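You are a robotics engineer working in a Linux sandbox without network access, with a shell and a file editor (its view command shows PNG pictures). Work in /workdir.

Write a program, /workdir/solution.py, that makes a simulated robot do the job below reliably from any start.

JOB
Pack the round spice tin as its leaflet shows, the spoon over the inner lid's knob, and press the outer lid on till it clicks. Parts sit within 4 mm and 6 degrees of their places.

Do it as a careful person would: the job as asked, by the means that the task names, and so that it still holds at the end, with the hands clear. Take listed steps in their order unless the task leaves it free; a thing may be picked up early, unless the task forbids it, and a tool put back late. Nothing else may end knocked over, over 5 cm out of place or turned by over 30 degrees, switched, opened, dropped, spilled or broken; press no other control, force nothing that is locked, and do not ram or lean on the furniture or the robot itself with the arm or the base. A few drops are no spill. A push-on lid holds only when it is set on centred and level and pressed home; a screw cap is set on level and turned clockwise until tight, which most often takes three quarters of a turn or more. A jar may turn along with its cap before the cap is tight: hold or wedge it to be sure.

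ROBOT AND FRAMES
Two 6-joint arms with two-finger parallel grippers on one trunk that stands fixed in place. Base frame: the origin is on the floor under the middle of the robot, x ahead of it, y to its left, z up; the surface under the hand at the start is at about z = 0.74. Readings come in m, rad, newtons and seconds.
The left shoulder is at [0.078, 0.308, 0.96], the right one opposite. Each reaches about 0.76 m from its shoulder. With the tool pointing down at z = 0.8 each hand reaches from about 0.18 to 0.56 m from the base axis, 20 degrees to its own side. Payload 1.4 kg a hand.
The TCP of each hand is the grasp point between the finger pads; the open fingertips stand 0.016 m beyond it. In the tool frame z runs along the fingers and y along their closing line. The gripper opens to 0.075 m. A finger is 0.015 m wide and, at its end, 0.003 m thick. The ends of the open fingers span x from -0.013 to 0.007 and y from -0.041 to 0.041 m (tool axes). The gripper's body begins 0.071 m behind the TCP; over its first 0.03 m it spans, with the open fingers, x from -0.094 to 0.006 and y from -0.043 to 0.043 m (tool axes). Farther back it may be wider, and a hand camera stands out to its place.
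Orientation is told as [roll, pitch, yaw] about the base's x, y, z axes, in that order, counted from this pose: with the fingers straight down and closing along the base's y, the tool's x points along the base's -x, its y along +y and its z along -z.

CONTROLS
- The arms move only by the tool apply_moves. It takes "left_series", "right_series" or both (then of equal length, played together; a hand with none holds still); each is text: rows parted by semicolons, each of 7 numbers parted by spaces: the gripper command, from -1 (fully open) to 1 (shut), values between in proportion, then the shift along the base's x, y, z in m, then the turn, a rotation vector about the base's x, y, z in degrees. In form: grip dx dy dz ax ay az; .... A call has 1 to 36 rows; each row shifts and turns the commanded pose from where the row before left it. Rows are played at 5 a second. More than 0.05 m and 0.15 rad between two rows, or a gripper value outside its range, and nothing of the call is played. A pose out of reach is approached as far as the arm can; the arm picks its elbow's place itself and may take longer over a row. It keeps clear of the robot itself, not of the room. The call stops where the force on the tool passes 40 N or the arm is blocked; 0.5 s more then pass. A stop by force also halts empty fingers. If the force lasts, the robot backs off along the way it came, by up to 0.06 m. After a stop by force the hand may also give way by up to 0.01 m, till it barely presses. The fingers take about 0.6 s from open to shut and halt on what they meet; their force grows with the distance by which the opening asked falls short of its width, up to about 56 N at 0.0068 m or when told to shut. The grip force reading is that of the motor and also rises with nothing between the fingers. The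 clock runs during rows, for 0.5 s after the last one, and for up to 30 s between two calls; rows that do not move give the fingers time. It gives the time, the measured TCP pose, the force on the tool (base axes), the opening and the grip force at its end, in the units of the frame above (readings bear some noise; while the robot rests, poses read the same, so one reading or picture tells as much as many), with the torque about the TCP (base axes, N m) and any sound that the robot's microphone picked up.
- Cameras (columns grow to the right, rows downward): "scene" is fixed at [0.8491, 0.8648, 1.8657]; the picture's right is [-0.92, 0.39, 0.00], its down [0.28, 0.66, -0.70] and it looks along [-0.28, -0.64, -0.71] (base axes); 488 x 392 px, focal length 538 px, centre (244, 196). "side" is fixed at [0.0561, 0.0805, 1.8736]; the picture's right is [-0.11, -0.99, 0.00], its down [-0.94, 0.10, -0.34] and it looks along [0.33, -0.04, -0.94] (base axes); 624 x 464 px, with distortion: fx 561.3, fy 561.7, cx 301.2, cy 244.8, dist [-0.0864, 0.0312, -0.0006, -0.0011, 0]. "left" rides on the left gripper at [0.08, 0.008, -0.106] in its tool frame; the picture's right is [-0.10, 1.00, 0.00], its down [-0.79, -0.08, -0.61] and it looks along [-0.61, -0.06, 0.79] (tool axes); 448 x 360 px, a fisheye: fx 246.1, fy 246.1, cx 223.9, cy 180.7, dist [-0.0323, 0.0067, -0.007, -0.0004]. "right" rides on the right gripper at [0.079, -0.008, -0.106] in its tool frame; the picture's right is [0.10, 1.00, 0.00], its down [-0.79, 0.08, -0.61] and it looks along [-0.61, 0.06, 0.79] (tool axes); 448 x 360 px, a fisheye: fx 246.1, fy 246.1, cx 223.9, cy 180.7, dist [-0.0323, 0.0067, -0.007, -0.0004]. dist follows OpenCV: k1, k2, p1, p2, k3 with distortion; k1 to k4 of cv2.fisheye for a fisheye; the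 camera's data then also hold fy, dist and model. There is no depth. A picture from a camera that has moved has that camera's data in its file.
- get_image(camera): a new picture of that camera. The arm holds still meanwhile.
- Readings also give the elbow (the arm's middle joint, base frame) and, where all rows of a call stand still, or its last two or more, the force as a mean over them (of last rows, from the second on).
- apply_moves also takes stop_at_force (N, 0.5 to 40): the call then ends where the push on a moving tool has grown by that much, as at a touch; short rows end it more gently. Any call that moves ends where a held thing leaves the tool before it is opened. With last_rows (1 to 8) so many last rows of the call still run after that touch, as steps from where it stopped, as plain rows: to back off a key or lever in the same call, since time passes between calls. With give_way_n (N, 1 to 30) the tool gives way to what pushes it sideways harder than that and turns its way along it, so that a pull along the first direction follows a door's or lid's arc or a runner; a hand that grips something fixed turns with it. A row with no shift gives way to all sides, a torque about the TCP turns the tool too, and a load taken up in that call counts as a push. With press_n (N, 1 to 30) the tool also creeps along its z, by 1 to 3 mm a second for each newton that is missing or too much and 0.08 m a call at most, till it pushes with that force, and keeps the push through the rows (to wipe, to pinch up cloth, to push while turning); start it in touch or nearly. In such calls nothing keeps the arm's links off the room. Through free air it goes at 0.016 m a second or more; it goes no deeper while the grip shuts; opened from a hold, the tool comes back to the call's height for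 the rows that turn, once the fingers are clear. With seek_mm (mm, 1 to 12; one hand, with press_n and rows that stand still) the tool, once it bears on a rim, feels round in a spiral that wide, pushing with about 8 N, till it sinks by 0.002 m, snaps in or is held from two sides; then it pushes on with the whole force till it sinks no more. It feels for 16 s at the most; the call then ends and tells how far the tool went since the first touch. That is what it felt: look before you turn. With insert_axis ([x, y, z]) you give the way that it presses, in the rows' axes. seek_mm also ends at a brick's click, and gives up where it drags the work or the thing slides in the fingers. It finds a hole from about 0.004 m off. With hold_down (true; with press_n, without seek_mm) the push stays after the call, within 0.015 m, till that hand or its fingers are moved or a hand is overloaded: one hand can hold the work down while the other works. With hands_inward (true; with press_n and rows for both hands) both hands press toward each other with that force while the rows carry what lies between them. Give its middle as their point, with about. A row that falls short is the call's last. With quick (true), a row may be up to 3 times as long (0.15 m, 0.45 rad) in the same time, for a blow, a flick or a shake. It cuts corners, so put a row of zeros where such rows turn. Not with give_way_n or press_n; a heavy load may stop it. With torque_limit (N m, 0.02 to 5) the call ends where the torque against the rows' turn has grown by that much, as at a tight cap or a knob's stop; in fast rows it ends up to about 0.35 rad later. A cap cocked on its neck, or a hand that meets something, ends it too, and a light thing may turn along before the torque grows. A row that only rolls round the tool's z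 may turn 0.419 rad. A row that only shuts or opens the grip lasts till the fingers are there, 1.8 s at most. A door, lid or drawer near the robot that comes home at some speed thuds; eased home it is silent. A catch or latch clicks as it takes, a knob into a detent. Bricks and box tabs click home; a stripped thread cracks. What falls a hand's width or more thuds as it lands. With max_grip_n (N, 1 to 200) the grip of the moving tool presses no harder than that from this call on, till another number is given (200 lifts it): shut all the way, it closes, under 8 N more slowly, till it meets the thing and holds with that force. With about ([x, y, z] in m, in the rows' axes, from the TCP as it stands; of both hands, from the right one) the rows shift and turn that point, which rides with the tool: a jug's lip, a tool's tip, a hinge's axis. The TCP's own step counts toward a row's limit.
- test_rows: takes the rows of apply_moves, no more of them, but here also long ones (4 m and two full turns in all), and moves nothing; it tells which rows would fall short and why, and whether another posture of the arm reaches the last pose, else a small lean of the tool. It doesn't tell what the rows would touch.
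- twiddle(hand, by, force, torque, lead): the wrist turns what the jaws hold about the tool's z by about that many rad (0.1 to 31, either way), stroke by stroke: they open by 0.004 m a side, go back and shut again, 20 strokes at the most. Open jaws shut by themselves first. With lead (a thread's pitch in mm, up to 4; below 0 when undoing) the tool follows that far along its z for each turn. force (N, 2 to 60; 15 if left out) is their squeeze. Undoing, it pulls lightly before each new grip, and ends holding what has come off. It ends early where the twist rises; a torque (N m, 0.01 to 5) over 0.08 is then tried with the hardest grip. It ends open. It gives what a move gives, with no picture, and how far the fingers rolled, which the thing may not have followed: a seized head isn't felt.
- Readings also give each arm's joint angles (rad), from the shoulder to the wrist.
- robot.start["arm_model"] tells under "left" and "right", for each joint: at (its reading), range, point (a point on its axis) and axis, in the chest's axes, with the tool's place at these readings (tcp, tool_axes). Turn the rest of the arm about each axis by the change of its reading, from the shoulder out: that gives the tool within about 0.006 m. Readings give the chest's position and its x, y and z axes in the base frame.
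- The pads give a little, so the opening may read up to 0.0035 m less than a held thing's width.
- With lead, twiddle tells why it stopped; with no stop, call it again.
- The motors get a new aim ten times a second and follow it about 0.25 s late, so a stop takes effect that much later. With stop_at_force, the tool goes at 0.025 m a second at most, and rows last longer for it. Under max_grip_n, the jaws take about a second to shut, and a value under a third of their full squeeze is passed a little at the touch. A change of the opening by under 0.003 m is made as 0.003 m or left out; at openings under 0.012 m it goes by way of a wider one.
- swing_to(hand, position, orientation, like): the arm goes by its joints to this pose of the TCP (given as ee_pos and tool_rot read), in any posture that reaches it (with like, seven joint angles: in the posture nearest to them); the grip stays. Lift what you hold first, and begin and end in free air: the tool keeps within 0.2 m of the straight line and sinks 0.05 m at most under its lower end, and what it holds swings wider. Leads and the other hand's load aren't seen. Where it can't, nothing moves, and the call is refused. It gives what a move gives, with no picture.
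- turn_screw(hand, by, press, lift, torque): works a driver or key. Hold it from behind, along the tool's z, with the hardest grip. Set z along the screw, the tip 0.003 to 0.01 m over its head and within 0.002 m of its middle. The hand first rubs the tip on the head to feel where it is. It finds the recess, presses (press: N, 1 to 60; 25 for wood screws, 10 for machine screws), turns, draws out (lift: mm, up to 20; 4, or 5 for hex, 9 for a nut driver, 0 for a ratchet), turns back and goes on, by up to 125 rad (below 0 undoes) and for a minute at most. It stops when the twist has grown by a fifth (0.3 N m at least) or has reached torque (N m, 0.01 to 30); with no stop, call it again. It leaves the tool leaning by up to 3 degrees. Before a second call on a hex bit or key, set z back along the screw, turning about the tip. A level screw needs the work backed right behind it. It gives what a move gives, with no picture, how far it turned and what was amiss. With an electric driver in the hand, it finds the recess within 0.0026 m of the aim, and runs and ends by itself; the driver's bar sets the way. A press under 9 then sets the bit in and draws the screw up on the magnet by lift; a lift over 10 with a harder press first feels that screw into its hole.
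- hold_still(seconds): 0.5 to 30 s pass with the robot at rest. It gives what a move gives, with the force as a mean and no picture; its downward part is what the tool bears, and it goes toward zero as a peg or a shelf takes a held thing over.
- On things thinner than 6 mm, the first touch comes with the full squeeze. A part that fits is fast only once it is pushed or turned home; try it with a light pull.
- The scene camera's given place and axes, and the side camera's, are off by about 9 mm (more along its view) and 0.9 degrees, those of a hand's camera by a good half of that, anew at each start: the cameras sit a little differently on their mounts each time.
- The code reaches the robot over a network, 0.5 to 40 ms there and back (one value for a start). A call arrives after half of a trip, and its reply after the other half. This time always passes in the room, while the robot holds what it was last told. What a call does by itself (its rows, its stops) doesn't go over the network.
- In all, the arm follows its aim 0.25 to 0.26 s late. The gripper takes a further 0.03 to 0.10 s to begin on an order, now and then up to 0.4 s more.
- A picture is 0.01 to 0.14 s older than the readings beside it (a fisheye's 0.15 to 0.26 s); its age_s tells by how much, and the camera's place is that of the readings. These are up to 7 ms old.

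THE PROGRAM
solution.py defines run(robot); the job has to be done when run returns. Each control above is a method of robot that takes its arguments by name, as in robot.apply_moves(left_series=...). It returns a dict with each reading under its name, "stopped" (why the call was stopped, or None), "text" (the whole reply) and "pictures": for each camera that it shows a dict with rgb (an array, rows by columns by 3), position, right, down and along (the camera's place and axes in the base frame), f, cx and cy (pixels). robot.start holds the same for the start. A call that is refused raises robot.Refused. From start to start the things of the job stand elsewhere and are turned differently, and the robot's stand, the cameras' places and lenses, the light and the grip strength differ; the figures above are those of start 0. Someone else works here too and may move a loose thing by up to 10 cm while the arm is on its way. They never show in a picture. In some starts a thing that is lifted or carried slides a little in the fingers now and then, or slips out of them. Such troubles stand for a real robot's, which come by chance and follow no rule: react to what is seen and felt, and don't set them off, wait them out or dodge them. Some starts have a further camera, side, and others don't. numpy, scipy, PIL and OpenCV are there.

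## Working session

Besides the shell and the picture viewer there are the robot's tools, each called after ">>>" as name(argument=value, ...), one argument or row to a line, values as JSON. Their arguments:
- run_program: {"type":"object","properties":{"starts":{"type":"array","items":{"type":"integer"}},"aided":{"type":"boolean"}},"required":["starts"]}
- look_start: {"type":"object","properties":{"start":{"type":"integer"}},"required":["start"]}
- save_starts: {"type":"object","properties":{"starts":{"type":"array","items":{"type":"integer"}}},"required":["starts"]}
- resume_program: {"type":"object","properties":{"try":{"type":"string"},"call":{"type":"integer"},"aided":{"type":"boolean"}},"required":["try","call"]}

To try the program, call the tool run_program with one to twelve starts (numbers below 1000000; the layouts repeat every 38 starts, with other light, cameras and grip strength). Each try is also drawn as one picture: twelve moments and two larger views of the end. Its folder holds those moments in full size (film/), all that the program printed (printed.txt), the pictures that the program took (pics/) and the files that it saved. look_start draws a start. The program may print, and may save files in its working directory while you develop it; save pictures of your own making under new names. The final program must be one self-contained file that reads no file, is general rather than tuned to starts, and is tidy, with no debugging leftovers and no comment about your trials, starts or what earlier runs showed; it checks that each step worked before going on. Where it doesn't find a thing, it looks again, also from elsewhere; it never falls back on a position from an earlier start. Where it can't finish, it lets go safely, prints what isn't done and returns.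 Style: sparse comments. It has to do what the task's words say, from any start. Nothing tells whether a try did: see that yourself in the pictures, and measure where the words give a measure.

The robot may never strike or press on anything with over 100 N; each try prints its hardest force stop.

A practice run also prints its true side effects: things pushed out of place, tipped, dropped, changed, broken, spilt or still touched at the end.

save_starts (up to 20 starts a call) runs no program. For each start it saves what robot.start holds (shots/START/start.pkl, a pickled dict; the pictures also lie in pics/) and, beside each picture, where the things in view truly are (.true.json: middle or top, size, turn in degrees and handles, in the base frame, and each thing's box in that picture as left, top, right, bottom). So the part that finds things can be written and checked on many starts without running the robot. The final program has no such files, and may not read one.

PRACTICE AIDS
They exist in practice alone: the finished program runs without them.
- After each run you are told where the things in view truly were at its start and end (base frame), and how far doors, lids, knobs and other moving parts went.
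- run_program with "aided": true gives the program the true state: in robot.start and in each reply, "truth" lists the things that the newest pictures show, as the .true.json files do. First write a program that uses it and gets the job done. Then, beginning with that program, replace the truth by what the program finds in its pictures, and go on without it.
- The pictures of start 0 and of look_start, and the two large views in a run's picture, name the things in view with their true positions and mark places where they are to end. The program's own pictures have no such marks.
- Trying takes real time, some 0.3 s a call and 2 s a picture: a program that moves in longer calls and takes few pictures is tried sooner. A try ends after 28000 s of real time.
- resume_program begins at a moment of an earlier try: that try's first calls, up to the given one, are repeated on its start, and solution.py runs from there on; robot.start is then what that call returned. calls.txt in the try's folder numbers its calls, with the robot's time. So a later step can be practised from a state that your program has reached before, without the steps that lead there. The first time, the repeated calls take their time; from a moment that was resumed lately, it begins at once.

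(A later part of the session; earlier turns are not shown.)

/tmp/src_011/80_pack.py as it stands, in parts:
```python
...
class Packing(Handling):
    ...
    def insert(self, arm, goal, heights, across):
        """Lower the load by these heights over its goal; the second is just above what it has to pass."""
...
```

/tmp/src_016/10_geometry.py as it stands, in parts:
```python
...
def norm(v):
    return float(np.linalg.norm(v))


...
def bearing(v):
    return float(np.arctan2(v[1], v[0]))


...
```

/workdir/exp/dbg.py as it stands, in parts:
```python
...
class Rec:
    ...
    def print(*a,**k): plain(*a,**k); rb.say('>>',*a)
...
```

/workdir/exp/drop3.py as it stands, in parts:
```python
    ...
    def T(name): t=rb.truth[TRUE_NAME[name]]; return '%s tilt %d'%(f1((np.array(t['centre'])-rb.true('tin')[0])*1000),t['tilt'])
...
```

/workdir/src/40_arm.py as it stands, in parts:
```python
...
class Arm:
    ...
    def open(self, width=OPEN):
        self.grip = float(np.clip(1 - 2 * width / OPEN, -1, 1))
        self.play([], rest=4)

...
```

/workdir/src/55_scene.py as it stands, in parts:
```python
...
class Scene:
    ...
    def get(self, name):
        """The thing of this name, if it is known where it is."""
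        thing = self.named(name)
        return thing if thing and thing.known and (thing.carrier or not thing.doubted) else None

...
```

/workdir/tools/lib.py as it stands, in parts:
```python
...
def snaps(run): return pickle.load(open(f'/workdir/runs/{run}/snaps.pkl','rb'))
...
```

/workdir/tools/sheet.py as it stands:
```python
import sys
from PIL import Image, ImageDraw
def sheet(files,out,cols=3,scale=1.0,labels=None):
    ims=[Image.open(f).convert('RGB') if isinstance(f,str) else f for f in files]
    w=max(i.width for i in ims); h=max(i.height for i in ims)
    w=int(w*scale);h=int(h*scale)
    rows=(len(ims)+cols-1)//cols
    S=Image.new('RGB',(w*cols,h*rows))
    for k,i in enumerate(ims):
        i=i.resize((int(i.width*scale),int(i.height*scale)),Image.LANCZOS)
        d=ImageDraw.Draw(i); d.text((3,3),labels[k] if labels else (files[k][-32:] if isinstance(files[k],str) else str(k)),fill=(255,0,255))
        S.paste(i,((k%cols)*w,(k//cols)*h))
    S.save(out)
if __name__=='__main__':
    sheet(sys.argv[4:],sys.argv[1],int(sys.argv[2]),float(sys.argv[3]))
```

```bash
cd /workdir; cat tools/tr.sh; cat runs/017_start24/printed.txt | head -40; tools/tr.sh 017_start24 600 741 nomv | cut -c1-190
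```

```text
#!/bin/bash
# tr.sh RUN from to [nomv]
awk -v a=$2 -v b=$3 '$1+0>=a && $1+0<=b && $1 ~ /^[0-9]+$/' /workdir/runs/$1/trace.txt | { if [ -n "$4" ]; then grep -v '   mv '; else cat; fi; } | cut -c1-175
DROP chilli tin 132 [ 59.0  16.0  31.0] tilt 87
chilli: test
  fallen chilli 142 n4 0.43 tilt 85 dir 14 err[  1.4   0.9  -0.5] true tilt 87
  fallen chilli 148 n3 0.43 tilt 100 dir -168 err[  5.6   1.5   0.9] true tilt 87
DROP inner lid table 401 [-26.0 -232.0  11.0] tilt 0
inner lid: test
DROP inner lid tin 420 [  2.0 -65.0  67.0] tilt 0
inner lid: test
  fallen inner lid 430 n4 0.67 tilt 0 dir -50 err[  0.3   0.5   1.1] true tilt 0
  fallen inner lid 436 n3 0.67 tilt 1 dir -158 err[ -0.5  -0.3   1.3] true tilt 0
DROP spoon table 502 [187.0  35.0   7.0] tilt 0
spoon: test
DROP spoon tin 521 [ 36.0  44.0  60.0] tilt 6
spoon: test
  fallen spoon 531 n4 0.36 tilt 45 dir -168 err[-99.5 -56.1  -0.3] true tilt 6
  fallen spoon 537 n3 0.22 tilt 51 dir 175 err[-97.8  -3.1   7.8] true tilt 6
spoon: not found: spoon
  fallen spoon 603 n4 0.34 tilt 5 dir 152 err[ -0.8   1.5   7.5] true tilt 6
  fallen spoon 609 n3 0.32 tilt 14 dir -151 err[  0.2   1.4   2.5] true tilt 6
DROP outer lid table 660 [197.0 -220.0  25.0] tilt 0
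outer lid: test
DROP outer lid tin 681 [-26.0  12.0  73.0] tilt 16
outer lid: test
  fallen outer lid 691 n4 0.59 tilt 16 dir 157 err[  4.8  -2.5  35.4] true tilt 16
  fallen outer lid 697 n3 0.54 tilt 16 dir 151 err[  5.5  -3.7  35.3] true tilt 16
ERR inn 1.4 out 0.0 spo 1.3 sal 2.0 fen 0.3 chi 0.0 tur 1.1 pep 0.3 cor 0.0 cum 0.7 spoonyaw 7.3 z 46 49 45
499 !! None ['heard: thud']
tin moved 0 nudges 3 calls 742 pics 240 t 1526 cpu 193
600 r inspect<search_near<lo  F[  2.3   2.3   0.1] w75.0 0.3s 
602 r inspect<search_near<lo  F[  0.2   1.2  -0.7] w75.0 0.3s 
602 >>   fallen spoon 603 n4 0.34 tilt 5 dir 152 err[ -0.8   1.5   7.5] true tilt 6
604 r inspect<search_near<lo  F[  0.6  -1.6  -1.0] w75.0 0.3s 
606 r inspect<search_near<lo  F[ -2.2  -1.3   0.2] w75.0 0.3s 
608 r inspect<search_near<lo  F[  1.4   0.8   0.6] w75.0 0.3s 
608 >>   fallen spoon 609 n3 0.32 tilt 14 dir -151 err[  0.2   1.4   2.5] true tilt 6
611 r check<take<stand_up    spoon est[ 22.4  20.8  49.9] m0.90/0.88 err[  1.5   1.0   0.9] t6 yaw-0.1 F[  0.8   1.3   0.6] w50.0 0.1s 
613 r check<take<stand_up    spoon est[ 22.6  20.8  49.5] m0.89/0.90 err[  1.7   0.9   0.5] t6 yaw0.1 F[ -0.1  -0.8   0.1] w50.0 0.1s 
617 r take<stand_up          spoon est[ 21.3  22.2  74.7] m0.79/0.85 tilt12.1 err[  2.3   0.8  -0.3] t6 yaw0.3 F[ -0.1  -0.8  -1.0] w26.9 0.4s 
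619 r set_down<stand_up      spoon est[-26.1 -236.8  54.6] m0.84/0.98 tilt0.4 err[  0.5  -0.9   3.6] t7 yaw0.5 F[  0.2   0.4  -0.1] w26.9 0.1s 
621 r land<set_down          spoon est[-28.7 -235.4   5.6] m0.93/0.94 tilt0.5 err[ -1.2  -1.1   4.6] t7 yaw-0.3 F[ -0.3  -1.5   0.8] w26.9 0.1s 
625 r release<set_down<stand spoon est[-23.9 -236.4   0.8] m0.94/1.00 err[ -0.5  -1.6   0.8] t0 yaw0.1 F[ -0.1  -0.6  -1.6] w44.9 0.3s 
625 PLAN spoon right cost 5.9 pitch 0 turned 0 yaw 61 x 0.024 spot None
628 r check<take<fetch       spoon est[-23.6 -236.1   0.9] m0.93/0.94 err[ -0.2  -1.2   0.9] t0 yaw0.2 F[ -0.5  -0.1   1.2] w29.8 0.1s 
630 r check<take<fetch       spoon est[-23.5 -236.0   0.9] m0.94/0.98 err[ -0.1  -1.2   0.9] t0 yaw0.2 F[  0.6   0.2  -0.1] w29.8 0.1s 
634 r take<fetch             spoon est[-20.9 -236.5  75.5] m0.90/0.93 tilt1.6 err[  0.4  -0.7   1.5] t0 yaw0.4 F[ -0.1  -0.5  -1.2] w9.0 0.3s 
636 r                        spoon est[ -2.6   4.1  76.5] m0.80/0.75 tilt0.6 err[ -0.8   0.0   2.5] t1 yaw0.7 F[ -1.1  -1.0   0.3] w9.0 0.3s 
638 r align<pass_edge        spoon est[  1.0   0.7  70.9] m0.83/0.74 tilt0.5 err[  0.4   0.9   1.9] t1 yaw0.7 F[  0.0   0.4   0.4] w9.0 0.3s 
641 r land                   spoon est[  1.0   0.3  53.6] m0.90/0.73 tilt0.3 err[ -0.5   0.9   1.6] t1 yaw0.0 F[ -0.2  -0.2   0.6] w9.0 0.2s 
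647 r release                spoon est[  0.8  -0.4  49.8] m0.90/0.74 err[ -0.2   0.4   0.8] t0 yaw-0.1 F[  0.0   0.5  -1.0] w21.1 0.3s 
647 PLAN outer lid right cost 0.6 pitch 8 turned -2 yaw 37 x 0.000 spot None
650 r check<take<fetch       outer est[192.0 -218.3   0.4] m0.96/-1.00 err[  1.0   0.7   0.4] t0 F[ -2.2  -0.3  -0.5] w58.0 0.1s 
652 r check<take<fetch       outer est[192.0 -218.3   0.4] m0.94/-1.00 err[  1.0   0.7   0.4] t0 F[  0.6  -0.6   0.8] w58.0 0.1s 
656 r take<fetch             outer est[188.8 -218.8  69.8] m0.98/-1.00 tilt1.2 err[  0.8   0.2   3.8] t1 F[ -0.1  -0.8  -2.1] w30.8 0.1s 
659 >> DROP outer lid table 660 [197.0 -220.0  25.0] tilt 0
659 >> outer lid: test
663 r inspect<search_near<lo  F[  2.4   0.8  -0.9] w74.6 0.4s 
665 r inspect<search_near<lo outer est[199.1 -218.7   0.8] m0.96/0.82 err[  2.1   1.3   0.8] t0 F[  0.6   0.3   0.8] w74.6 0.5s 
667 r inspect<search_near<lo outer est[198.8 -218.7   0.7] m1.00/-1.00 err[  1.8   1.3   0.7] t0 F[  2.2  -0.1   0.0] w74.6 0.4s 
667 PLAN outer lid right cost 0.6 pitch 8 turned -2 yaw 37 x 0.000 spot None
670 r check<take<fetch       outer est[198.6 -219.1   0.8] m0.91/-1.00 err[  1.6   0.9   0.8] t0 F[  1.7   0.0   0.0] w57.6 0.1s 
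672 r check<take<fetch       outer est[198.6 -219.1   0.8] m0.94/-1.00 err[  1.6   0.9   0.8] t0 F[ -0.4   0.3   0.0] w57.6 0.1s 
676 r take<fetch             outer est[195.0 -218.4  68.6] m0.98/-1.00 tilt1.1 err[  1.0   0.6   2.6] t1 F[ -0.2   0.4  -2.1] w30.8 0.1s 
680 >> DROP outer lid tin 681 [-26.0  12.0  73.0] tilt 16
680 >> outer lid: test
684 r inspect<search_near<lo  F[ -0.7  -1.5  -0.5] w75.0 1.0s ?tin:0.22 ?inner:0.23 ?spoon:0.07
686 r inspect<search_near<lo  F[  2.6   1.6   0.4] w75.0 2.8s ?tin:0.11 ?inner:0.10 ?spoon:0.12 ?peppe:0.00 ?salt:0.04 ?coria:0.39 ?fenug:0.00 ?turme:0.00 ?chill:0.02
688 r inspect<search_near<lo  F[  0.9   1.2  -0.3] w75.0 2.8s ?tin:0.31 ?inner:0.14 ?spoon:0.00 ?peppe:0.12 ?salt:0.10 ?coria:0.02 ?fenug:0.00 ?turme:0.00 ?chill:0.03
690 r inspect<search_near<lo  F[ -1.3  -1.2  -0.3] w75.0 2.7s ?tin:0.34 ?inner:0.35 ?spoon:0.03 ?peppe:0.00 ?salt:0.00 ?cumin:0.10 ?coria:0.03 ?fenug:0.04 ?turme:0.00 ?chill:0
690 >>   fallen outer lid 691 n4 0.59 tilt 16 dir 157 err[  4.8  -2.5  35.4] true tilt 16
692 r inspect<search_near<lo  F[  0.6   1.2  -0.2] w75.0 3.0s ?tin:0.00 ?inner:0.01 ?spoon:0.19 ?peppe:0.00 ?salt:0.12 ?cumin:0.00 ?coria:0.00 ?fenug:0.00 ?turme:0.00 ?chill:0
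694 r inspect<search_near<lo  F[ -1.4  -1.1  -0.6] w75.0 2.8s ?tin:0.34 ?inner:0.27 ?spoon:0.00 ?peppe:0.06 ?salt:0.12 ?cumin:0.08 ?coria:0.04 ?fenug:0.02 ?turme:0.00 ?chill:0
696 r inspect<search_near<lo  F[ -0.6  -0.9  -0.7] w75.0 2.5s ?tin:0.34 ?inner:0.22 ?spoon:0.04 ?peppe:0.00 ?salt:0.12 ?cumin:0.12 ?coria:0.00 ?fenug:0.08 ?turme:0.00 ?chill:0
696 >>   fallen outer lid 697 n3 0.54 tilt 16 dir 151 err[  5.5  -3.7  35.3] true tilt 16
700 l check<take<stand_up    outer est[-19.6   8.5  48.7] m0.93/-1.00 err[  6.4  -3.5  33.7] t16 F[ -1.3   3.0  -1.3] w58.5 0.3s 
702 l check<take<stand_up    outer est[-19.3   8.4  49.3] m0.69/0.00 err[  6.7  -3.6  34.3] t16 F[  1.6  -1.7   0.8] w58.5 0.3s 
707 l take<stand_up          outer est[-20.9  11.9  98.5] m0.93/-1.00 tilt15.2 err[  7.1  -3.1  33.5] t15 F[ -0.1  -0.1  -2.4] w30.8 0.3s 
709 l set_down<stand_up      outer est[ 33.2 282.5  56.6] m0.88/1.00 tilt1.8 err[ -0.8   1.5   3.6] t1 F[ -0.6   0.3  -1.2] w30.8 1.0s 
711 l land<set_down          outer est[ 28.3 282.6   6.3] m0.92/0.97 tilt2.7 err[ -1.7   1.6   5.3] t2 F[ -0.5   0.3  -1.2] w30.8 0.3s 
715 l release<set_down<stand outer est[ 31.1 281.7   0.6] m0.92/0.97 err[ -1.9   1.7   0.6] t0 F[ -0.2   0.6  -1.6] w48.6 0.3s 
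715 PLAN outer lid right cost 2.6 pitch 25 turned 58 yaw 37 x 0.000 spot None
719 r check<take<fetch       outer est[ 31.1 281.8   0.6] m0.86/-1.00 err[ -1.9   1.8   0.6] t0 F[ -1.0  -2.3  -0.8] w58.0 0.1s 
721 r check<take<fetch       outer est[ 31.2 281.8   0.6] m0.92/-1.00 err[ -1.8   1.8   0.6] t0 F[  0.4  -0.5   0.2] w58.0 0.1s 
725 r take<fetch             outer est[ 28.8 276.2  62.9] m0.83/-1.00 tilt1.1 err[ -1.2   0.2   4.9] t1 F[  0.0  -0.2  -2.6] w30.8 0.1s 
727 r close                  outer est[ 53.9  39.3  75.9] m0.63/0.50 tilt1.1 err[ -1.1   0.3   2.9] t1 F[ -0.2  -0.9  -1.7] w30.8 0.1s 
731 r align<close            outer est[  0.6   0.9  61.8] m0.73/-1.00 tilt1.0 err[ -0.4  -0.1   4.8] t1 F[  0.9   0.5  -1.2] w30.8 0.1s 
733 r close                  outer est[  0.6   0.4  46.8] m0.74/-1.00 tilt0.2 err[ -0.4  -0.6   0.8] t0 F[ -3.8  -2.5   8.8] w30.8 0.1s 
734   push [ -0.0  -0.0  -8.0] F [ -0.9   0.3   9.2] moved [ -1.0  -0.6  -0.6]
735   push [ -0.0  -0.0 -16.0] F [  0.2  -0.1  16.1] moved [ -2.6  -1.0  -1.4]
736 !! None ['heard: snap']
736   push [ -0.0  -0.0 -22.0] F [  1.2  -0.3  22.0] moved [ -2.9  -1.1  -3.3]
737   push [  0.0   0.0   0.0] F [  0.3  -0.3  -0.4] moved [  4.4   3.2   4.2]
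740 r release<close          outer est[ -0.1   0.9  45.9] m0.87/-1.00 err[ -0.1   0.9   0.9] t0 F[ -0.6   0.5  -1.3] w50.7 0.1s 
741 >> ERR inn 1.4 out 0.0 spo 1.3 sal 2.0 fen 0.3 chi 0.0 tur 1.1 pep 0.3 cor 0.0 cum 0.7 spoonyaw 7.3 z 46 49 45
741 >> tin moved 0 nudges 3 calls 742 pics 240 t 1526 cpu 193
```

```bash
cd /workdir; for r in runs/014_* runs/017_*; do [ -f $r/trace.txt ] && grep -A14 NUDGE $r/trace.txt | grep -E "NUDGE|nudge" | grep -v " mv " | sed "s|^|${r##*/} |" | cut -c1-150; done | head -90
```

```text
014_start1 273 NUDGE fenugreek [  2.8   1.6  -0.3]
014_start1 276 r nudge<nudge<tidy       fenug est[  3.1 -59.3   4.4] m0.93/0.81 err[ -0.9  -0.3   0.4] t0 F[  1.8  -0.1  -0.2] w21.8 0.3s 
014_start1 286 r nudge<nudge<tidy       fenug est[  5.1 -58.2   4.4] m0.95/0.81 err[ -0.9  -0.2   0.4] t0 F[ -0.1  -0.3  -0.1] w21.6 0.3s 
014_start17  62 NUDGE salt [  2.8   1.4  -0.3]
014_start17  65 r nudge<nudge<tidy       salt  est[ -2.7  -1.4   4.3] m0.58/0.96 err[  0.3   0.6   0.3] t0 F[  0.0   0.3   0.4] w22.4 0.3s 
014_start17  73 r nudge<nudge<tidy       salt  est[ -0.8  -0.9   4.2] m0.65/0.93 err[  0.2   0.1   0.2] t0 F[  0.2   0.0  -0.5] w22.4 0.3s 
014_start17 324 NUDGE coriander [ -1.0  -2.1  -0.2]
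014_start17 327 r nudge<nudge<tidy       coria est[ 39.6  45.0   4.2] m0.88/0.91 err[ -0.4   0.0   0.2] t0 F[ -0.8  -0.5  -1.0] w21.6 0.2s 
014_start17 337 r nudge<nudge<tidy       coria est[ 38.8  42.8   4.3] m0.98/0.94 err[ -1.2  -0.2   0.3] t0 F[ -0.2  -0.4  -0.4] w23.8 0.2s 
014_start27 293 NUDGE cumin [  2.6  -1.4  -0.5]
014_start27 296 r nudge<nudge<tidy       cumin est[ 53.8 -11.5   4.6] m0.82/0.95 err[ -0.2  -0.5   0.6] t0 F[  0.7   0.2  -0.7] w22.0 0.4s 
014_start27 306 r nudge<nudge<tidy       cumin est[ 56.2 -10.8   4.6] m0.92/0.97 err[  0.2  -0.8   0.6] t0 F[  0.1   0.3  -1.1] w21.4 0.2s 
014_start27 306 NUDGE coriander [  3.7  -5.1  -0.4]
014_start27 309 r nudge<nudge<tidy       coria est[ 35.4  47.7   4.4] m0.61/0.60 err[  0.4  -0.3   0.4] t0 F[ -1.4  -1.3   0.4] w21.4 0.3s 
014_start27 318 r nudge<nudge<tidy       coria est[ 36.6  41.8   4.4] m0.77/0.98 err[  0.6  -0.2   0.4] t0 F[ -0.5   0.1  -0.3] w21.1 0.5s 
014_start27 318 NUDGE pepper [  2.6  -1.3  -0.4]
014_start27 321 r nudge<nudge<tidy       peppe est[-20.2  56.5   4.3] m0.86/0.98 err[ -0.2   0.5   0.3] t0 F[  1.3   0.8  -0.5] w21.1 0.3s 
014_start27 331 r nudge<nudge<tidy       peppe est[-16.5  55.9   4.3] m0.81/0.99 err[ -0.5  -0.1   0.3] t0 F[ -1.0  -0.7  -0.4] w21.4 0.3s 
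014_start27 331 NUDGE coriander [  2.7   0.9  -0.4]
014_start27 334 r nudge<nudge<tidy       coria est[ 38.1  41.4   4.4] m0.85/0.96 err[  0.1  -0.6   0.4] t0 F[ -1.6  -0.5   0.1] w21.4 0.4s 
014_start27 343 r nudge<nudge<tidy       coria est[ 38.9  42.3   4.4] m0.69/1.00 err[ -0.1  -0.7   0.4] t0 F[  0.3  -0.2  -1.2] w22.3 0.3s 
014_start3 291 NUDGE coriander [  2.6  -5.2  -0.2]
014_start3 294 r nudge<nudge<tidy       coria est[ 34.8  48.9   4.2] m0.92/0.48 err[  0.8  -0.1   0.2] t0 F[ -3.7  -1.1  -0.6] w21.8 0.2s 
014_start3 301 r nudge<nudge<tidy       coria est[ 37.3  43.8   4.2] m0.96/0.57 err[  1.3  -0.2   0.2] t0 F[ -0.8  -0.8  -0.7] w21.6 0.2s 
014_start6 279 NUDGE coriander [  1.7  -5.5  -0.4]
014_start6 282 r nudge<nudge<tidy       coria est[ 47.5  36.0   4.5] m1.00/0.98 err[ -0.5  -0.0   0.5] t0 F[ -2.6  -1.4  -1.0] w21.9 0.2s 
014_start6 292 r nudge<nudge<tidy       coria est[ 48.6  30.1   4.6] m1.00/0.98 err[ -0.4   0.1   0.6] t0 F[  0.3   0.0  -0.4] w22.2 0.3s 
014_start7 297 NUDGE coriander [  1.5  -3.8  -0.3]
014_start7 300 r nudge<nudge<tidy       coria est[ 40.5  43.5   4.3] m0.85/0.95 err[ -0.5   0.5   0.3] t0 F[ -2.5  -1.6  -0.7] w21.7 0.2s 
014_start7 311 r nudge<nudge<tidy       coria est[ 41.8  38.4   4.4] m0.94/0.92 err[ -0.2   0.4   0.4] t0 F[ -0.3  -0.3  -0.2] w22.4 0.2s 
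014_start9 296 NUDGE fenugreek [  2.5   2.3  -0.0]
014_start9 299 r nudge<nudge<tidy       fenug est[ 14.0 -58.0   4.1] m0.80/0.80 err[  0.0   0.0   0.1] t0 F[ -0.1   0.2   0.4] w22.1 0.3s 
014_start9 310 r nudge<nudge<tidy       fenug est[ 15.7 -54.9   4.1] m0.92/0.81 err[ -0.3   0.1   0.1] t0 F[ -0.4   0.5  -0.7] w23.7 0.3s 
017_start1 370 NUDGE coriander [  0.1  -2.8  -0.5]
017_start1 373 r nudge<nudge<tidy       coria est[ 45.4  38.6   4.5] m0.78/0.99 err[ -0.6  -0.4   0.5] t0 F[ -1.7  -1.0   0.6] w21.8 0.2s 
017_start1 381 r nudge<nudge<tidy       coria est[ 46.5  36.3   4.6] m0.81/0.99 err[ -0.5  -0.7   0.6] t0 F[  0.2   0.4  -1.1] w21.1 0.2s 
017_start24 166 NUDGE salt [  0.3   2.3  -0.7]
017_start24 170 r nudge<nudge<tidy       salt  est[ -0.3  -2.3   4.7] m0.63/0.95 err[  1.7  -1.3   0.7] t0 F[ -0.1  -1.3  -1.1] w21.9 0.2s 
017_start24 178 r nudge<nudge<tidy       salt  est[  0.0   0.9   4.7] m0.88/0.93 err[  1.0  -0.1   0.7] t0 F[  0.3  -0.4  -1.0] w21.8 0.2s 
017_start24 372 NUDGE coriander [  2.4  -2.1  -0.7]
017_start24 375 r nudge<nudge<tidy       coria est[ 28.8  51.7   4.4] m0.72/0.93 err[ -0.2   0.7   0.4] t0 F[ -0.9  -1.1  -0.4] w21.6 0.3s 
017_start24 385 r nudge<nudge<tidy       coria est[ 30.4  49.6   4.3] m0.69/0.94 err[ -0.6   0.6   0.3] t0 F[  0.4   0.1  -0.4] w22.3 0.3s 
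017_start24 454 NUDGE salt [  1.8  -2.9  -0.7]
017_start24 457 r nudge<nudge<tidy       salt  est[ -1.6   2.7   4.7] m0.66/0.88 err[ -1.6   0.7   0.7] t0 F[  0.9   0.9   0.4] w21.8 0.2s 
017_start24 469 r nudge<nudge<tidy       salt  est[  2.0  -0.1   4.7] m0.71/0.85 err[ -0.0  -0.1   0.7] t0 F[ -0.3  -0.4  -0.5] w21.4 0.4s ?coria:0.44
017_start29 321 NUDGE fenugreek [  3.6   2.8  -0.0]
017_start29 324 r nudge<nudge<tidy       fenug est[ 13.5 -58.3   4.1] m0.93/0.89 err[ -0.5  -0.3   0.1] t0 F[  2.1   0.8   0.8] w22.4 0.2s 
017_start29 332 r nudge<nudge<tidy       fenug est[ 16.1 -55.7   4.0] m0.88/0.88 err[  0.1  -0.7   0.0] t0 F[ -0.8  -0.9  -1.1] w22.4 0.2s 
017_start33 326 NUDGE fenugreek [  2.1   2.9   0.1]
017_start33 329 r nudge<nudge<tidy       fenug est[ 25.3 -54.0   4.0] m0.98/0.94 err[ -0.7  -0.0   0.0] t0 F[  1.6   0.8   0.0] w21.8 0.3s 
017_start33 341 r nudge<nudge<tidy       fenug est[ 26.5 -52.8   4.0] m0.95/0.89 err[ -0.5   0.2  -0.0] t0 F[ -0.3   0.3  -0.3] w21.8 0.3s 
017_start33 341 NUDGE turmeric [  1.9   1.9  -0.4]
017_start33 344 r nudge<nudge<tidy       turme est[-59.8   0.6   4.3] m0.97/0.96 err[ -0.8   0.6   0.3] t0 F[  1.2   1.3  -0.4] w21.8 0.2s 
017_start33 354 r nudge<nudge<tidy       turme est[-56.8   3.6   4.3] m1.00/0.99 err[ -0.8  -0.4   0.3] t0 F[ -0.4   0.3  -1.2] w23.5 0.2s 
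017_start9 195 NUDGE chilli [ -2.4  -1.7  -0.3]
017_start9 198 r nudge<nudge<tidy       chill est[-36.1 -41.5   4.2] m0.95/0.87 err[ -0.1  -0.5   0.2] t0 F[ -0.8  -0.1  -0.4] w21.7 0.3s 
017_start9 207 r nudge<nudge<tidy       chill est[-36.1 -41.9   4.2] m0.89/0.93 err[ -0.1   0.1   0.2] t0 F[ -0.5   0.6  -0.4] w21.7 0.3s 
017_start9 207 NUDGE chilli [ -2.6  -1.4  -0.3]
017_start9 210 r nudge<nudge<tidy       chill est[-36.0 -41.8   4.2] m0.98/0.86 err[  0.0   0.2   0.2] t0 F[ -2.4  -1.3   1.3] w21.7 0.3s 
017_start9 218 r nudge<nudge<tidy       chill est[-35.8 -41.4   4.2] m1.00/0.90 err[ -0.8  -0.4   0.2] t0 F[ -0.2   0.5  -1.2] w21.7 0.3s 
017_start9 218 NUDGE chilli [ -2.8  -1.9  -0.3]
017_start9 221 r nudge<nudge<tidy       chill est[-35.7 -41.3   4.2] m0.98/0.87 err[ -0.7  -0.3   0.2] t0 F[ -1.9  -0.3   0.8] w21.7 0.3s 
017_start9 228 r nudge<nudge<tidy       chill est[-37.4 -40.7   4.2] m0.90/0.92 err[ -0.4  -0.7   0.2] t0 F[ -0.1  -0.4  -1.1] w20.8 0.3s 
017_start9 228 NUDGE chilli [ -1.3  -2.6  -0.3]
017_start9 231 r nudge<nudge<tidy       chill est[-37.3 -40.6   4.2] m0.92/0.91 err[ -0.3  -0.6   0.2] t0 F[ -0.6  -1.1   0.6] w20.8 0.3s 
017_start9 238 r nudge<nudge<tidy       chill est[-36.9 -41.3   4.2] m0.93/0.90 err[ -0.9  -0.3   0.2] t0 F[  0.7   0.3  -0.4] w21.9 0.3s 
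017_start9 238 NUDGE chilli [ -1.7  -1.9  -0.3]
017_start9 241 r nudge<nudge<tidy       chill est[-36.9 -41.3   4.2] m0.95/0.90 err[ -0.9  -0.3   0.2] t0 F[ -0.9   0.0  -0.4] w21.9 0.3s 
017_start9 248 r nudge<nudge<tidy       chill est[-37.3 -40.9   4.3] m0.97/0.90 err[ -0.3   0.1   0.3] t0 F[  0.0   0.5  -0.4] w21.0 0.3s 
017_start9 263 NUDGE chilli [ -1.3  -2.3  -0.4]
017_start9 267 r nudge<nudge<tidy       chill est[-37.3 -40.9   4.3] m0.95/0.90 err[ -0.3   0.1   0.3] t0 F[ -1.3  -1.6   0.0] w21.0 0.3s 
017_start9 282 NUDGE chilli [ -4.0  -2.6  -0.4]
017_start9 285 r nudge<nudge<tidy       chill est[-34.6 -40.6   4.3] m0.92/0.86 err[ -0.6  -0.6   0.3] t0 F[  0.0  -0.6  -0.2] w22.3 0.3s 
017_start9 300 NUDGE chilli [ -5.3  -3.5  -0.5]
017_start9 303 r nudge<nudge<tidy       chill est[-33.2 -39.7   4.4] m0.90/0.85 err[ -0.2   0.3   0.4] t0 F[ -2.0  -0.9   0.7] w22.1 0.3s 
017_start9 318 NUDGE chilli [ -4.1  -2.4  -0.6]
017_start9 321 r nudge<nudge<tidy       chill est[-33.7 -41.5   4.5] m0.95/0.86 err[ -0.7  -0.5   0.5] t0 F[  0.1  -1.3   0.3] w22.1 0.3s 
017_start9 336 NUDGE fenugreek [ -6.2  -0.0   0.0]
017_start9 339 r nudge<nudge<tidy       fenug est[ 24.6 -55.0   4.1] m0.81/0.92 err[ -0.4   0.0   0.1] t0 F[ -2.0   0.3   0.4] w21.9 0.3s 
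017_start9 407 NUDGE salt [ -6.2  -5.4  -0.4]
017_start9 410 r nudge<nudge<tidy       salt  est[  6.1   5.4   4.4] m0.80/0.85 err[  0.1   0.4   0.4] t0 F[  0.6  -0.6   0.2] w21.9 0.2s 
017_start9 424 r nudge<nudge<tidy       salt  est[  3.0   1.9   4.4] m0.75/0.92 err[ -0.0  -0.1   0.4] t0 F[  0.3  -0.3  -0.5] w21.7 0.3s 
017_start9 424 NUDGE fenugreek [ -7.3  -2.0  -0.1]
017_start9 427 r nudge<nudge<tidy       fenug est[ 25.9 -52.9   4.1] m0.77/0.86 err[ -0.1   0.1   0.1] t0 F[ -2.3  -1.0  -0.5] w21.7 0.3s 
017_start9 442 NUDGE salt [ -3.2  -2.0  -0.2]
017_start9 445 r nudge<nudge<tidy       salt  est[  3.2   2.0   4.1] m0.76/0.84 err[  0.2   0.0   0.1] t0 F[ -2.5  -1.1  -0.3] w22.1 0.2s 
017_start9 460 NUDGE salt [  2.8   2.0   0.0]
017_start9 463 r nudge<nudge<tidy       salt  est[ -2.8  -1.9   4.0] m0.49/0.91 err[-10.8  -4.9  -0.0] t0 F[  1.1   0.8  -0.7] w22.1 0.2s 
017_start9 623 NUDGE salt [-13.1  -7.3  -0.1]
017_start9 626 r nudge<nudge<tidy       salt  est[ 13.1   7.4   4.1] m0.48/0.74 err[ -1.9  -0.6   0.1] t0 F[ -1.2  -0.7   0.2] w22.1 0.9s 
```

```bash
cd /workdir/tools; export OMP_NUM_THREADS=1 OPENBLAS_NUM_THREADS=1; cat lib.py | head -60; cat > /tmp/t24.py <<'E'
import sys; sys.path.insert(0,'/workdir/tools')
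from lib import *
import pickle
sn=pickle.load(open('/workdir/runs/017_start24/snaps.pkl','rb'))
for s in sn:
    if s['call']>=645:
        t=s['truth']['brass spice spoon']; a=s['after'].get('spoon'); th=[x for x in s['things'] if x['key']=='spoon'][0]
        i=s['slots']['spoon']
        print(s['call'],s['hand'],s['tag'],'true yaw',t['yaw'],'fresh' if 'brass spice spoon' in s['fresh'] else '', 'est %.1f'%np.degrees(bearing(a[1][:,0])) if a else None,a and a[2],th['sightings'],th['doubted'],np.sqrt(np.diag(s['cov'])[i]).round(4), 'tin',s['truth']['round spice tin']['yaw'])
E
python3 /tmp/t24.py
```

```text
import glob,pickle,json,sys,time,os
for _f in sorted(glob.glob('/workdir/src/[0-8]*.py')): exec(compile(open(_f).read(),_f,'exec'))
np.set_printoptions(precision=2,suppress=True,linewidth=200)
sys.path.insert(0,'/workdir/tools')
from sheet import sheet
from PIL import Image
def read_pose(r,h): return Pose(r[h+'_ee_pos'],Rotation.from_euler('xyz',r[h+'_tool_rot']).as_matrix()@DOWN_POSE)
def start(s): return pickle.load(open(f'/workdir/shots/{s}/start.pkl','rb'))
def truth(s):
    T={}
    for f in glob.glob(f'/workdir/shots/{s}/pics/*.true.json'):
        for t in json.load(open(f))['things']: T[t['name']]=t
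    return T
TRUE_NAME={'tin':'round spice tin','inner lid':'flat inner lid','outer lid':'deep outer lid','spoon':'brass spice spoon',**{n:n+' cup' for n in SPICES}}
def canvas(pic,k=2,mask=False):
    im=pic.rgb.copy()
    if mask: im[pic.free==0]=im[pic.free==0]*.6+[0,0,90]
    return cv2.resize(im.astype(np.uint8),None,fx=k,fy=k,interpolation=cv2.INTER_CUBIC)
def dots(im,uv,k=2,col=(255,0,255)):
    for u,v in (uv+.5)*k-.5:
        if 0<=u<im.shape[1]-1 and 0<=v<im.shape[0]-1: im[int(v):int(v)+2,int(u):int(u)+2]=col
def overlay(view,k=2):
    im=canvas(view.picture,k); cam=view.camera
    for t,o in view.parts(view.things): dots(im,view.picture.pixels(cam.into(t.pose.out(o.points))),k,(255,0,255) if view.match.get(t,0)>.45 else (0,255,255))
    return Image.fromarray(im)
class Dummy:
    def __init__(s,st): s.start=st
SHAPES=lambda: {'tin':TIN,'inner lid':INNER_LID,'outer lid':OUTER_LID,'spoon':SPOON,**CUPS}
def restore(sn):
    B=Belief(); B.mean,B.covariance,B.slots=sn['mean'].copy(),sn['cov'].copy(),dict(sn['slots'])
    A={}
    for h in SIDE:
        a=A[h]=Arm.__new__(Arm); a.belief,a.hand,a.keys,a.q,a.lag,a.width,a.mount,a.load=B,h,[h],sn['q'],sn['lag'],sn['width'],Pose(*sn['mount']),None
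    T={n:Thing(B,n,s) for n,s in SHAPES().items()}
    for n,(p,R,c) in sn['things'].items():
        T[n].rest=Pose(p,R); T[n].carrier=A.get(c) or T.get(c)
        if c in A: A[c].load=T[n]
    return View(A[sn['h']],Picture(sn['data']),list(T.values())),T
def snaps(run): return pickle.load(open(f'/workdir/runs/{run}/snaps.pkl','rb'))
def true_pose(n,tr):
    yaw=np.radians(tr['yaw']) if n=='spoon' else 0.
    return Pose(at(np.array(tr['centre'][:2])-.0285*(n=='spoon')*along(yaw),tr['foot_top_z'][0]),rz(yaw))
class Lazy(Picture):
    last=[None]
    def __getattr__(s,n):
        if n not in('rgb','smooth','level'): raise AttributeError(n)
        if s.last[0] is not s: rgb=s.rgb8.astype(np.float32); s.last[:]=[s,dict(rgb=rgb,smooth=cv2.GaussianBlur(rgb,(0,0),.7),level=cv2.GaussianBlur(rgb,(0,0),3.)+14)]
        return s.last[1][n]
def anch(pattern='*'):
    D=[]
    for f in sorted(glob.glob(f'/tmp/anch_{pattern}.pkl')):
        for i,d in enumerate(pickle.load(open(f,'rb'))):
            p=Lazy.__new__(Lazy); p.__dict__=d['pic']; d['pic']=p; d['cam']=Pose(*d['cam']); d['id']=f[10:-4]+':%d'%i; D.append(d)
    return D
def world(d):
    B=Belief(); W={}
    for n,s in SHAPES().items():
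        if TRUE_NAME[n] in d['T']: W[n]=Thing(B,n,s); W[n].put(true_pose(n,d['T'][TRUE_NAME[n]]),slack())
    return W
def unwrap(d,W,n,radii,z,k=180):
647 right release true yaw 65.0 fresh est 64.9 0.8987341772151899 0 False [0.  0.  0.  0.  0.  0.1] tin 92.0
650 right check<take<fetch true yaw 65.0 fresh est 64.9 None 1 False [0.   0.   0.   0.   0.   0.07] tin 92.0
652 right check<take<fetch true yaw 65.0 fresh est 64.9 None 1 False [0.   0.   0.   0.   0.   0.07] tin 92.0
656 right take<fetch true yaw 65.0 fresh est 64.9 None 1 False [0.   0.   0.   0.   0.   0.07] tin 92.0
663 right inspect<search_near<lo true yaw 65.0 fresh est 64.9 None 1 False [0.   0.   0.   0.   0.   0.07] tin 92.0
665 right inspect<search_near<lo true yaw 65.0 fresh est 64.8 0.8313253012048193 1 False [0.   0.   0.   0.   0.   0.07] tin 92.0
667 right inspect<search_near<lo true yaw 65.0 fresh est 64.8 None 2 False [0.   0.   0.   0.   0.   0.07] tin 92.0
670 right check<take<fetch true yaw 65.0 fresh est 64.8 None 2 False [0.   0.   0.   0.   0.   0.07] tin 92.0
672 right check<take<fetch true yaw 65.0 fresh est 64.8 None 2 False [0.   0.   0.   0.   0.   0.07] tin 92.0
676 right take<fetch true yaw 65.0 fresh est 64.8 None 2 False [0.   0.   0.   0.   0.   0.07] tin 92.0
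684 right inspect<search_near<lo true yaw 65.0 fresh est 64.8 0.06896551724137931 0 False [0.   0.   0.   0.   0.   0.07] tin 92.0
686 right inspect<search_near<lo true yaw 65.0 fresh est 64.8 0.11904761904761904 0 True [0.   0.   0.   0.   0.   0.07] tin 92.0
688 right inspect<search_near<lo true yaw 65.0 fresh est 64.8 0.0 0 True [0.   0.   0.   0.   0.   0.07] tin 92.0
690 right inspect<search_near<lo true yaw 65.0 fresh est 64.8 0.030303030303030304 0 True [0.   0.   0.   0.   0.   0.07] tin 92.0
692 right inspect<search_near<lo true yaw 65.0 fresh est 64.8 0.19047619047619047 0 True [0.   0.   0.   0.   0.   0.07] tin 92.0
694 right inspect<search_near<lo true yaw 65.0 fresh est 64.8 0.0 0 True [0.   0.   0.   0.   0.   0.07] tin 92.0
696 right inspect<search_near<lo true yaw 65.0 fresh est 64.8 0.036036036036036036 0 True [0.   0.   0.   0.   0.   0.07] tin 92.0
700 left check<take<stand_up true yaw 65.0 fresh est 64.8 None 0 True [0.   0.   0.   0.   0.   0.07] tin 92.0
702 left check<take<stand_up true yaw 65.0 fresh est 64.8 None 0 True [0.   0.   0.   0.   0.   0.07] tin 92.0
707 left take<stand_up true yaw 65.0 fresh est 64.8 None 0 True [0.   0.   0.   0.   0.   0.07] tin 92.0
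709 left set_down<stand_up true yaw 65.0 fresh est 64.8 0.8924731182795699 0 True [0.   0.   0.   0.   0.   0.07] tin 92.0
711 left land<set_down true yaw 65.0 fresh est 64.8 0.6415094339622641 1 False [0.   0.   0.   0.   0.   0.07] tin 92.0
715 left release<set_down<stand true yaw 65.0 fresh est 64.8 0.8714285714285714 2 False [0.   0.   0.   0.   0.   0.07] tin 92.0
719 right check<take<fetch true yaw 65.0 fresh est 64.8 None 3 False [0.   0.   0.   0.   0.   0.07] tin 92.0
721 right check<take<fetch true yaw 65.0 fresh est 64.8 None 3 False [0.   0.   0.   0.   0.   0.07] tin 92.0
725 right take<fetch true yaw 65.0 fresh est 64.8 None 3 False [0.   0.   0.   0.   0.   0.07] tin 92.0
727 right close true yaw 65.0 fresh est 64.8 None 3 False [0.   0.   0.   0.   0.   0.07] tin 92.0
731 right align<close true yaw 65.0 fresh est 64.8 None 3 False [0.   0.   0.   0.   0.   0.07] tin 92.0
733 right close true yaw 65.0 fresh est 64.8 None 3 False [0.   0.   0.   0.   0.   0.07] tin 92.0
740 right release<close true yaw 65.0 fresh est 64.8 None 3 False [0.   0.   0.   0.   0.   0.07] tin 92.0
```

```bash
cd /workdir; ls runs/017_start17 runs/017_start29; cat runs/017_start17/printed.txt | tail -12; tail -5 runs/017_start17/calls.txt | cut -c1-200; cat runs/017_start29/printed.txt | tail -25 | cut -c1-200
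```

```text
runs/017_start17:
calls.txt
film
film.png
pics
printed.txt
solution.py

runs/017_start29:
calls.txt
film
film.png
log.pkl
pics
printed.txt
snaps.pkl
solution.py
trace.txt
salt: it slipped from the fingers
salt: it slipped from the fingers
DROP chilli tin 153 [ -3.0  -1.0  62.0] tilt 39
chilli: test
  fallen chilli 163 n4 0.50 tilt 48 dir 177 err[  1.9   1.4   1.8] true tilt 39
  fallen chilli 169 n3 0.56 tilt 40 dir -179 err[  1.2   2.9   0.3] true tilt 39
DROP inner lid table 387 [-100.0 -265.0  11.0] tilt 0
inner lid: test
DROP inner lid tin 407 [-42.0  55.0  67.0] tilt 0
inner lid: test
  fallen inner lid 417 n4 0.62 tilt 1 dir -175 err[ -1.1   0.9  -0.6] true tilt 0
416 798.7 s get_image
417 816.3 s apply_moves
418 816.3 s get_image
419 823.0 s apply_moves
420 823.1 s get_image
inner lid: the right arm was stopped on its way (None)
  fallen inner lid 409 n4 0.62 tilt 1 dir 177 err[ -0.2  -0.8   0.7] true tilt 0
inner lid: the right arm was stopped on its way (None)
  fallen inner lid 420 n4 0.62 tilt 1 dir 144 err[ -1.3  -0.4   0.5] true tilt 0
inner lid: the right arm was stopped on its way (None)
  fallen inner lid 433 n4 0.54 tilt 1 dir 96 err[  0.1  -0.0   1.1] true tilt 0
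inner lid: the right arm was stopped on its way (None)
  fallen inner lid 446 n4 0.61 tilt 0 dir 102 err[ -0.6  -0.7   1.6] true tilt 0
inner lid: the right arm was stopped on its way (None)
Traceback (most recent call last):
  File "solution.py", line 2028, in run
    try: J=rb.job=Packing(rb); main(J,rb) if 'main' in globals() else (J.run(),J.withdraw(),J.left_to_do() and print('LEFT',J.left_to_do()))
                               ~~~~^^^^^^
  File "solution.py", line 2052, in main
    try: J.run()
         ~~~~~^^
  File "solution.py", line 1935, in run
    self.see_to(name)
    ~~~~~~~~~~~^^^^^^
  File "solution.py", line 1928, in see_to
    raise GaveUp(f"the {name} could not be put in its place")
<run_path>.GaveUp: the inner lid could not be put in its place

ERR inn 53.5 out 231.1 spo 199.0 sal 1.4 fen 0.8 chi 1.4 tur 0.7 pep 0.8 cor 2.2 cum 0.7 spoonyaw -156.7 z 56 0 0
tin moved 1 nudges 1 calls 452 pics 152 t 1032 cpu 192
```

```bash
cd /workdir/tools; export OMP_NUM_THREADS=1 OPENBLAS_NUM_THREADS=1; cat > /tmp/t24.py <<'E'
import sys; sys.path.insert(0,'/workdir/tools')
from lib import *
import pickle
sn=pickle.load(open('/workdir/runs/%s/snaps.pkl'%sys.argv[1],'rb')); last=None
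for s in sn:
    a=s['after'].get('tin'); i=s['slots'].get('tin')
    if a is None or i is None or 'coriander' not in s['after']: continue
    c=s['after']['coriander']; tc=s['truth']['coriander cup']['centre']; tt=s['truth']['round spice tin']['centre']
    now=(round(np.degrees(bearing(a[1][:,0])),0),round(np.sqrt(np.diag(s['cov'])[i])[5],2))
    if now!=last and s['call']>int(sys.argv[2]): print(s['call'],s['hand'],s['tag'],s['target'],now,'m',a[2],'cor est %.1f true %.1f'%(np.degrees(bearing(c[0]-a[0])),np.degrees(bearing(np.subtract(tc,tt)))),'cm',c[2],'tin true yaw',s['truth']['round spice tin']['yaw'],[ (t['name'][:4]) for t in s['things'] if t['doubted']])
    last=now
E
python3 /tmp/t24.py 017_start24 300; for r in 014_start0 014_start1 014_start2 014_start3 014_start4 014_start6 014_start7 014_start8 014_start9 014_start12 017_start1 017_start33 017_start9; do echo $r; python3 /tmp/t24.py $r 0 | tail -3; done
```

```text
341 left release<set_down<fetch cumin (np.float64(-1.0), np.float64(0.0)) m 0.6352941176470588 cor est 57.8 true 58.5 cm 0.8918918918918919 tin true yaw 91.0 []
345 right check<take<fetch cumin (np.float64(-1.0), np.float64(0.15)) m 0.6285714285714286 cor est 57.8 true 58.5 cm 0.5185185185185185 tin true yaw 91.0 []
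347 right check<take<fetch cumin (np.float64(-0.0), np.float64(0.01)) m 0.6896551724137931 cor est 58.0 true 58.5 cm 0.5238095238095238 tin true yaw 91.0 []
356 right align<pass_edge cumin (np.float64(-0.0), np.float64(0.0)) m 0.9571428571428572 cor est 58.3 true 58.5 cm 0.4791666666666667 tin true yaw 91.0 []
589 left survey<locate<in_place spoon (np.float64(1.0), np.float64(0.15)) m 0.8962264150943396 cor est 59.6 true 57.7 cm None tin true yaw 92.0 ['cori']
596 right inspect<search_near<lo spoon (np.float64(-1.0), np.float64(0.15)) m 0.8090909090909091 cor est 57.5 true 57.7 cm None tin true yaw 92.0 ['cori']
598 right inspect<search_near<lo spoon (np.float64(-2.0), np.float64(0.14)) m 0.8943089430894309 cor est 56.6 true 57.7 cm None tin true yaw 92.0 ['cori']
600 right inspect<search_near<lo spoon (np.float64(-1.0), np.float64(0.14)) m 0.7966101694915254 cor est 57.2 true 57.7 cm None tin true yaw 92.0 ['cori']
602 right inspect<search_near<lo spoon (np.float64(-1.0), np.float64(0.13)) m 0.7570093457943925 cor est 57.3 true 57.7 cm None tin true yaw 92.0 ['cori']
606 right inspect<search_near<lo spoon (np.float64(0.0), np.float64(0.13)) m 0.7 cor est 58.9 true 57.7 cm None tin true yaw 92.0 ['cori']
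608 right inspect<search_near<lo spoon (np.float64(-1.0), np.float64(0.12)) m 0.7238805970149254 cor est 57.5 true 57.7 cm None tin true yaw 92.0 ['cori']
611 right check<take<stand_up spoon (np.float64(0.0), np.float64(0.12)) m 0.875 cor est 58.5 true 57.7 cm None tin true yaw 92.0 ['cori']
613 right check<take<stand_up spoon (np.float64(1.0), np.float64(0.12)) m 0.8985507246376812 cor est 59.9 true 57.7 cm None tin true yaw 92.0 ['cori']
617 right take<stand_up spoon (np.float64(2.0), np.float64(0.12)) m 0.8513513513513513 cor est 60.9 true 57.7 cm None tin true yaw 92.0 ['cori']
619 right set_down<stand_up spoon (np.float64(3.0), np.float64(0.11)) m 0.9807692307692307 cor est 61.2 true 57.7 cm None tin true yaw 92.0 ['cori']
634 right take<fetch spoon (np.float64(4.0), np.float64(0.11)) m 0.93 cor est 61.9 true 57.7 cm None tin true yaw 92.0 ['cori']
636 right  spoon (np.float64(5.0), np.float64(0.11)) m 0.7528089887640449 cor est 63.1 true 57.7 cm None tin true yaw 92.0 ['cori']
638 right align<pass_edge spoon (np.float64(6.0), np.float64(0.11)) m 0.7386363636363636 cor est 64.5 true 57.7 cm None tin true yaw 92.0 ['cori']
641 right land spoon (np.float64(7.0), np.float64(0.11)) m 0.7325581395348837 cor est 65.9 true 57.7 cm None tin true yaw 92.0 ['cori']
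650 right check<take<fetch outer lid (np.float64(7.0), np.float64(0.07)) m None cor est 65.8 true 57.7 cm None tin true yaw 92.0 ['cori']
709 left set_down<stand_up outer lid (np.float64(8.0), np.float64(0.07)) m 1.0 cor est 65.9 true 57.7 cm 0.15384615384615385 tin true yaw 92.0 ['tin', 'inne', 'spoo', 'pepp', 'salt', 'cumi', 'cori', 'fenu', 'turm', 'chil']
711 left land<set_down outer lid (np.float64(7.0), np.float64(0.07)) m 0.9672131147540983 cor est 65.8 true 57.7 cm None tin true yaw 92.0 ['pepp', 'salt', 'cumi', 'cori', 'fenu', 'turm', 'chil']
715 left release<set_down<stand outer lid (np.float64(8.0), np.float64(0.07)) m 0.967391304347826 cor est 66.1 true 57.7 cm None tin true yaw 92.0 ['pepp', 'salt', 'cumi', 'cori', 'fenu', 'turm', 'chil']
740 right release<close outer lid (np.float64(7.0), np.float64(0.07)) m None cor est 65.8 true 57.7 cm None tin true yaw 92.0 ['pepp', 'salt', 'cumi', 'cori', 'fenu', 'turm', 'chil']
014_start0
8 right survey tin (np.float64(0.0), np.float64(0.0)) m 0.9928571428571429 cor est 88.8 true 87.3 cm 0.7083333333333334 tin true yaw -86.0 []
014_start1
10 left survey tin (np.float64(0.0), np.float64(0.0)) m 0.8686868686868687 cor est 92.7 true 92.8 cm 1.0 tin true yaw -78.0 []
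014_start2
014_start3
14 left survey tin (np.float64(-0.0), np.float64(0.0)) m 0.9523809523809523 cor est 142.0 true 142.1 cm 0.75 tin true yaw -93.0 []
014_start4
17 left survey tin (np.float64(-0.0), np.float64(0.0)) m None cor est 53.3 true 53.2 cm 1.0 tin true yaw -101.0 []
014_start6
9 right survey tin (np.float64(-0.0), np.float64(0.0)) m 0.9734513274336283 cor est 70.8 true 71.0 cm 0.7333333333333333 tin true yaw -98.0 []
014_start7
8 right survey tin (np.float64(-0.0), np.float64(0.0)) m 1.0 cor est 95.5 true 70.3 cm 1.0 tin true yaw -99.0 []
014_start8
9 left survey tin (np.float64(-0.0), np.float64(0.0)) m 0.8857142857142857 cor est 53.1 true 53.0 cm 0.96 tin true yaw 4.0 []
014_start9
11 left survey tin (np.float64(0.0), np.float64(0.0)) m 0.8181818181818182 cor est 57.4 true 57.1 cm 0.8846153846153846 tin true yaw -90.0 []
014_start12
017_start1
5 right survey<main tin (np.float64(-0.0), np.float64(0.0)) m 0.9545454545454546 cor est 93.6 true 92.8 cm 0.4791666666666667 tin true yaw -78.0 []
017_start33
10 left survey<main tin (np.float64(0.0), np.float64(0.0)) m 1.0 cor est -1.6 true -0.9 cm 1.0 tin true yaw -79.0 []
017_start9
779 right land coriander (np.float64(2.0), np.float64(0.02)) m 0.881578947368421 cor est 47.6 true 47.1 cm 1.0 tin true yaw -90.0 []
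783 right release coriander (np.float64(1.0), np.float64(0.02)) m 0.9230769230769231 cor est 47.5 true 47.0 cm 0.9791666666666666 tin true yaw -90.0 []
814 right nudge<nudge<tidy fenugreek (np.float64(1.0), np.float64(0.01)) m 0.9035087719298246 cor est 51.3 true 50.4 cm 1.0 tin true yaw -90.0 []Traceback (most recent call last):
  File "/tmp/t24.py", line 4, in <module>
    sn=pickle.load(open('/workdir/runs/%s/snaps.pkl'%sys.argv[1],'rb')); last=None
                   ~~~~^^^^^^^^^^^^^^^^^^^^^^^^^^^^^^^^^^^^^^^^^^^^^^^
FileNotFoundError: [Errno 2] No such file or directory: '/workdir/runs/014_start2/snaps.pkl'
Traceback (most recent call last):
  File "/tmp/t24.py", line 4, in <module>
    sn=pickle.load(open('/workdir/runs/%s/snaps.pkl'%sys.argv[1],'rb')); last=None
                   ~~~~^^^^^^^^^^^^^^^^^^^^^^^^^^^^^^^^^^^^^^^^^^^^^^^
FileNotFoundError: [Errno 2] No such file or directory: '/workdir/runs/014_start12/snaps.pkl'
```

```bash
cd /workdir/tools; export OMP_NUM_THREADS=1 OPENBLAS_NUM_THREADS=1; cat > /tmp/tmv.py <<'E'
import sys,glob,pickle,numpy as np
for f in sorted(glob.glob('/workdir/runs/01[3-7]*/log.pkl')):
    L=pickle.load(open(f,'rb')); T={}
    for k,(n,a,r) in enumerate(L):
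        for t in r.get('truth',[]):
            o=T.get(t['name']); T[t['name']]=t
            if o and abs(o['foot_top_z'][0]-.74)<.002 and abs(t['foot_top_z'][0]-.74)<.002 and t['tilt']<3 and o['tilt']<3:
                d=np.linalg.norm(np.subtract(o['centre'],t['centre']))
                if d>.03: print(f.split('/')[-2],t['name'],'%.0f mm'%(d*1000),'yaw',o['yaw'],t['yaw'])
E
python3 /tmp/tmv.py
```

```text
013_start0 chilli cup 91 mm yaw -73.0 -76.0
013_start3 fenugreek cup 44 mm yaw -52.0 -59.0
013_start9 round spice tin 112 mm yaw -90.0 -100.0
014_start0 salt cup 89 mm yaw 14.0 13.0
014_start3 cumin cup 53 mm yaw 139.0 139.0
015_start1 chilli cup 66 mm yaw 49.0 41.0
015_start16 salt cup 43 mm yaw -110.0 -104.0
015_start5 turmeric cup 59 mm yaw 56.0 56.0
016_start19 round spice tin 74 mm yaw -87.0 -87.0
017_start33 chilli cup 57 mm yaw 55.0 56.0
017_start9 chilli cup 44 mm yaw -71.0 -66.0
017_start9 pepper cup 40 mm yaw -8.0 -3.0
```

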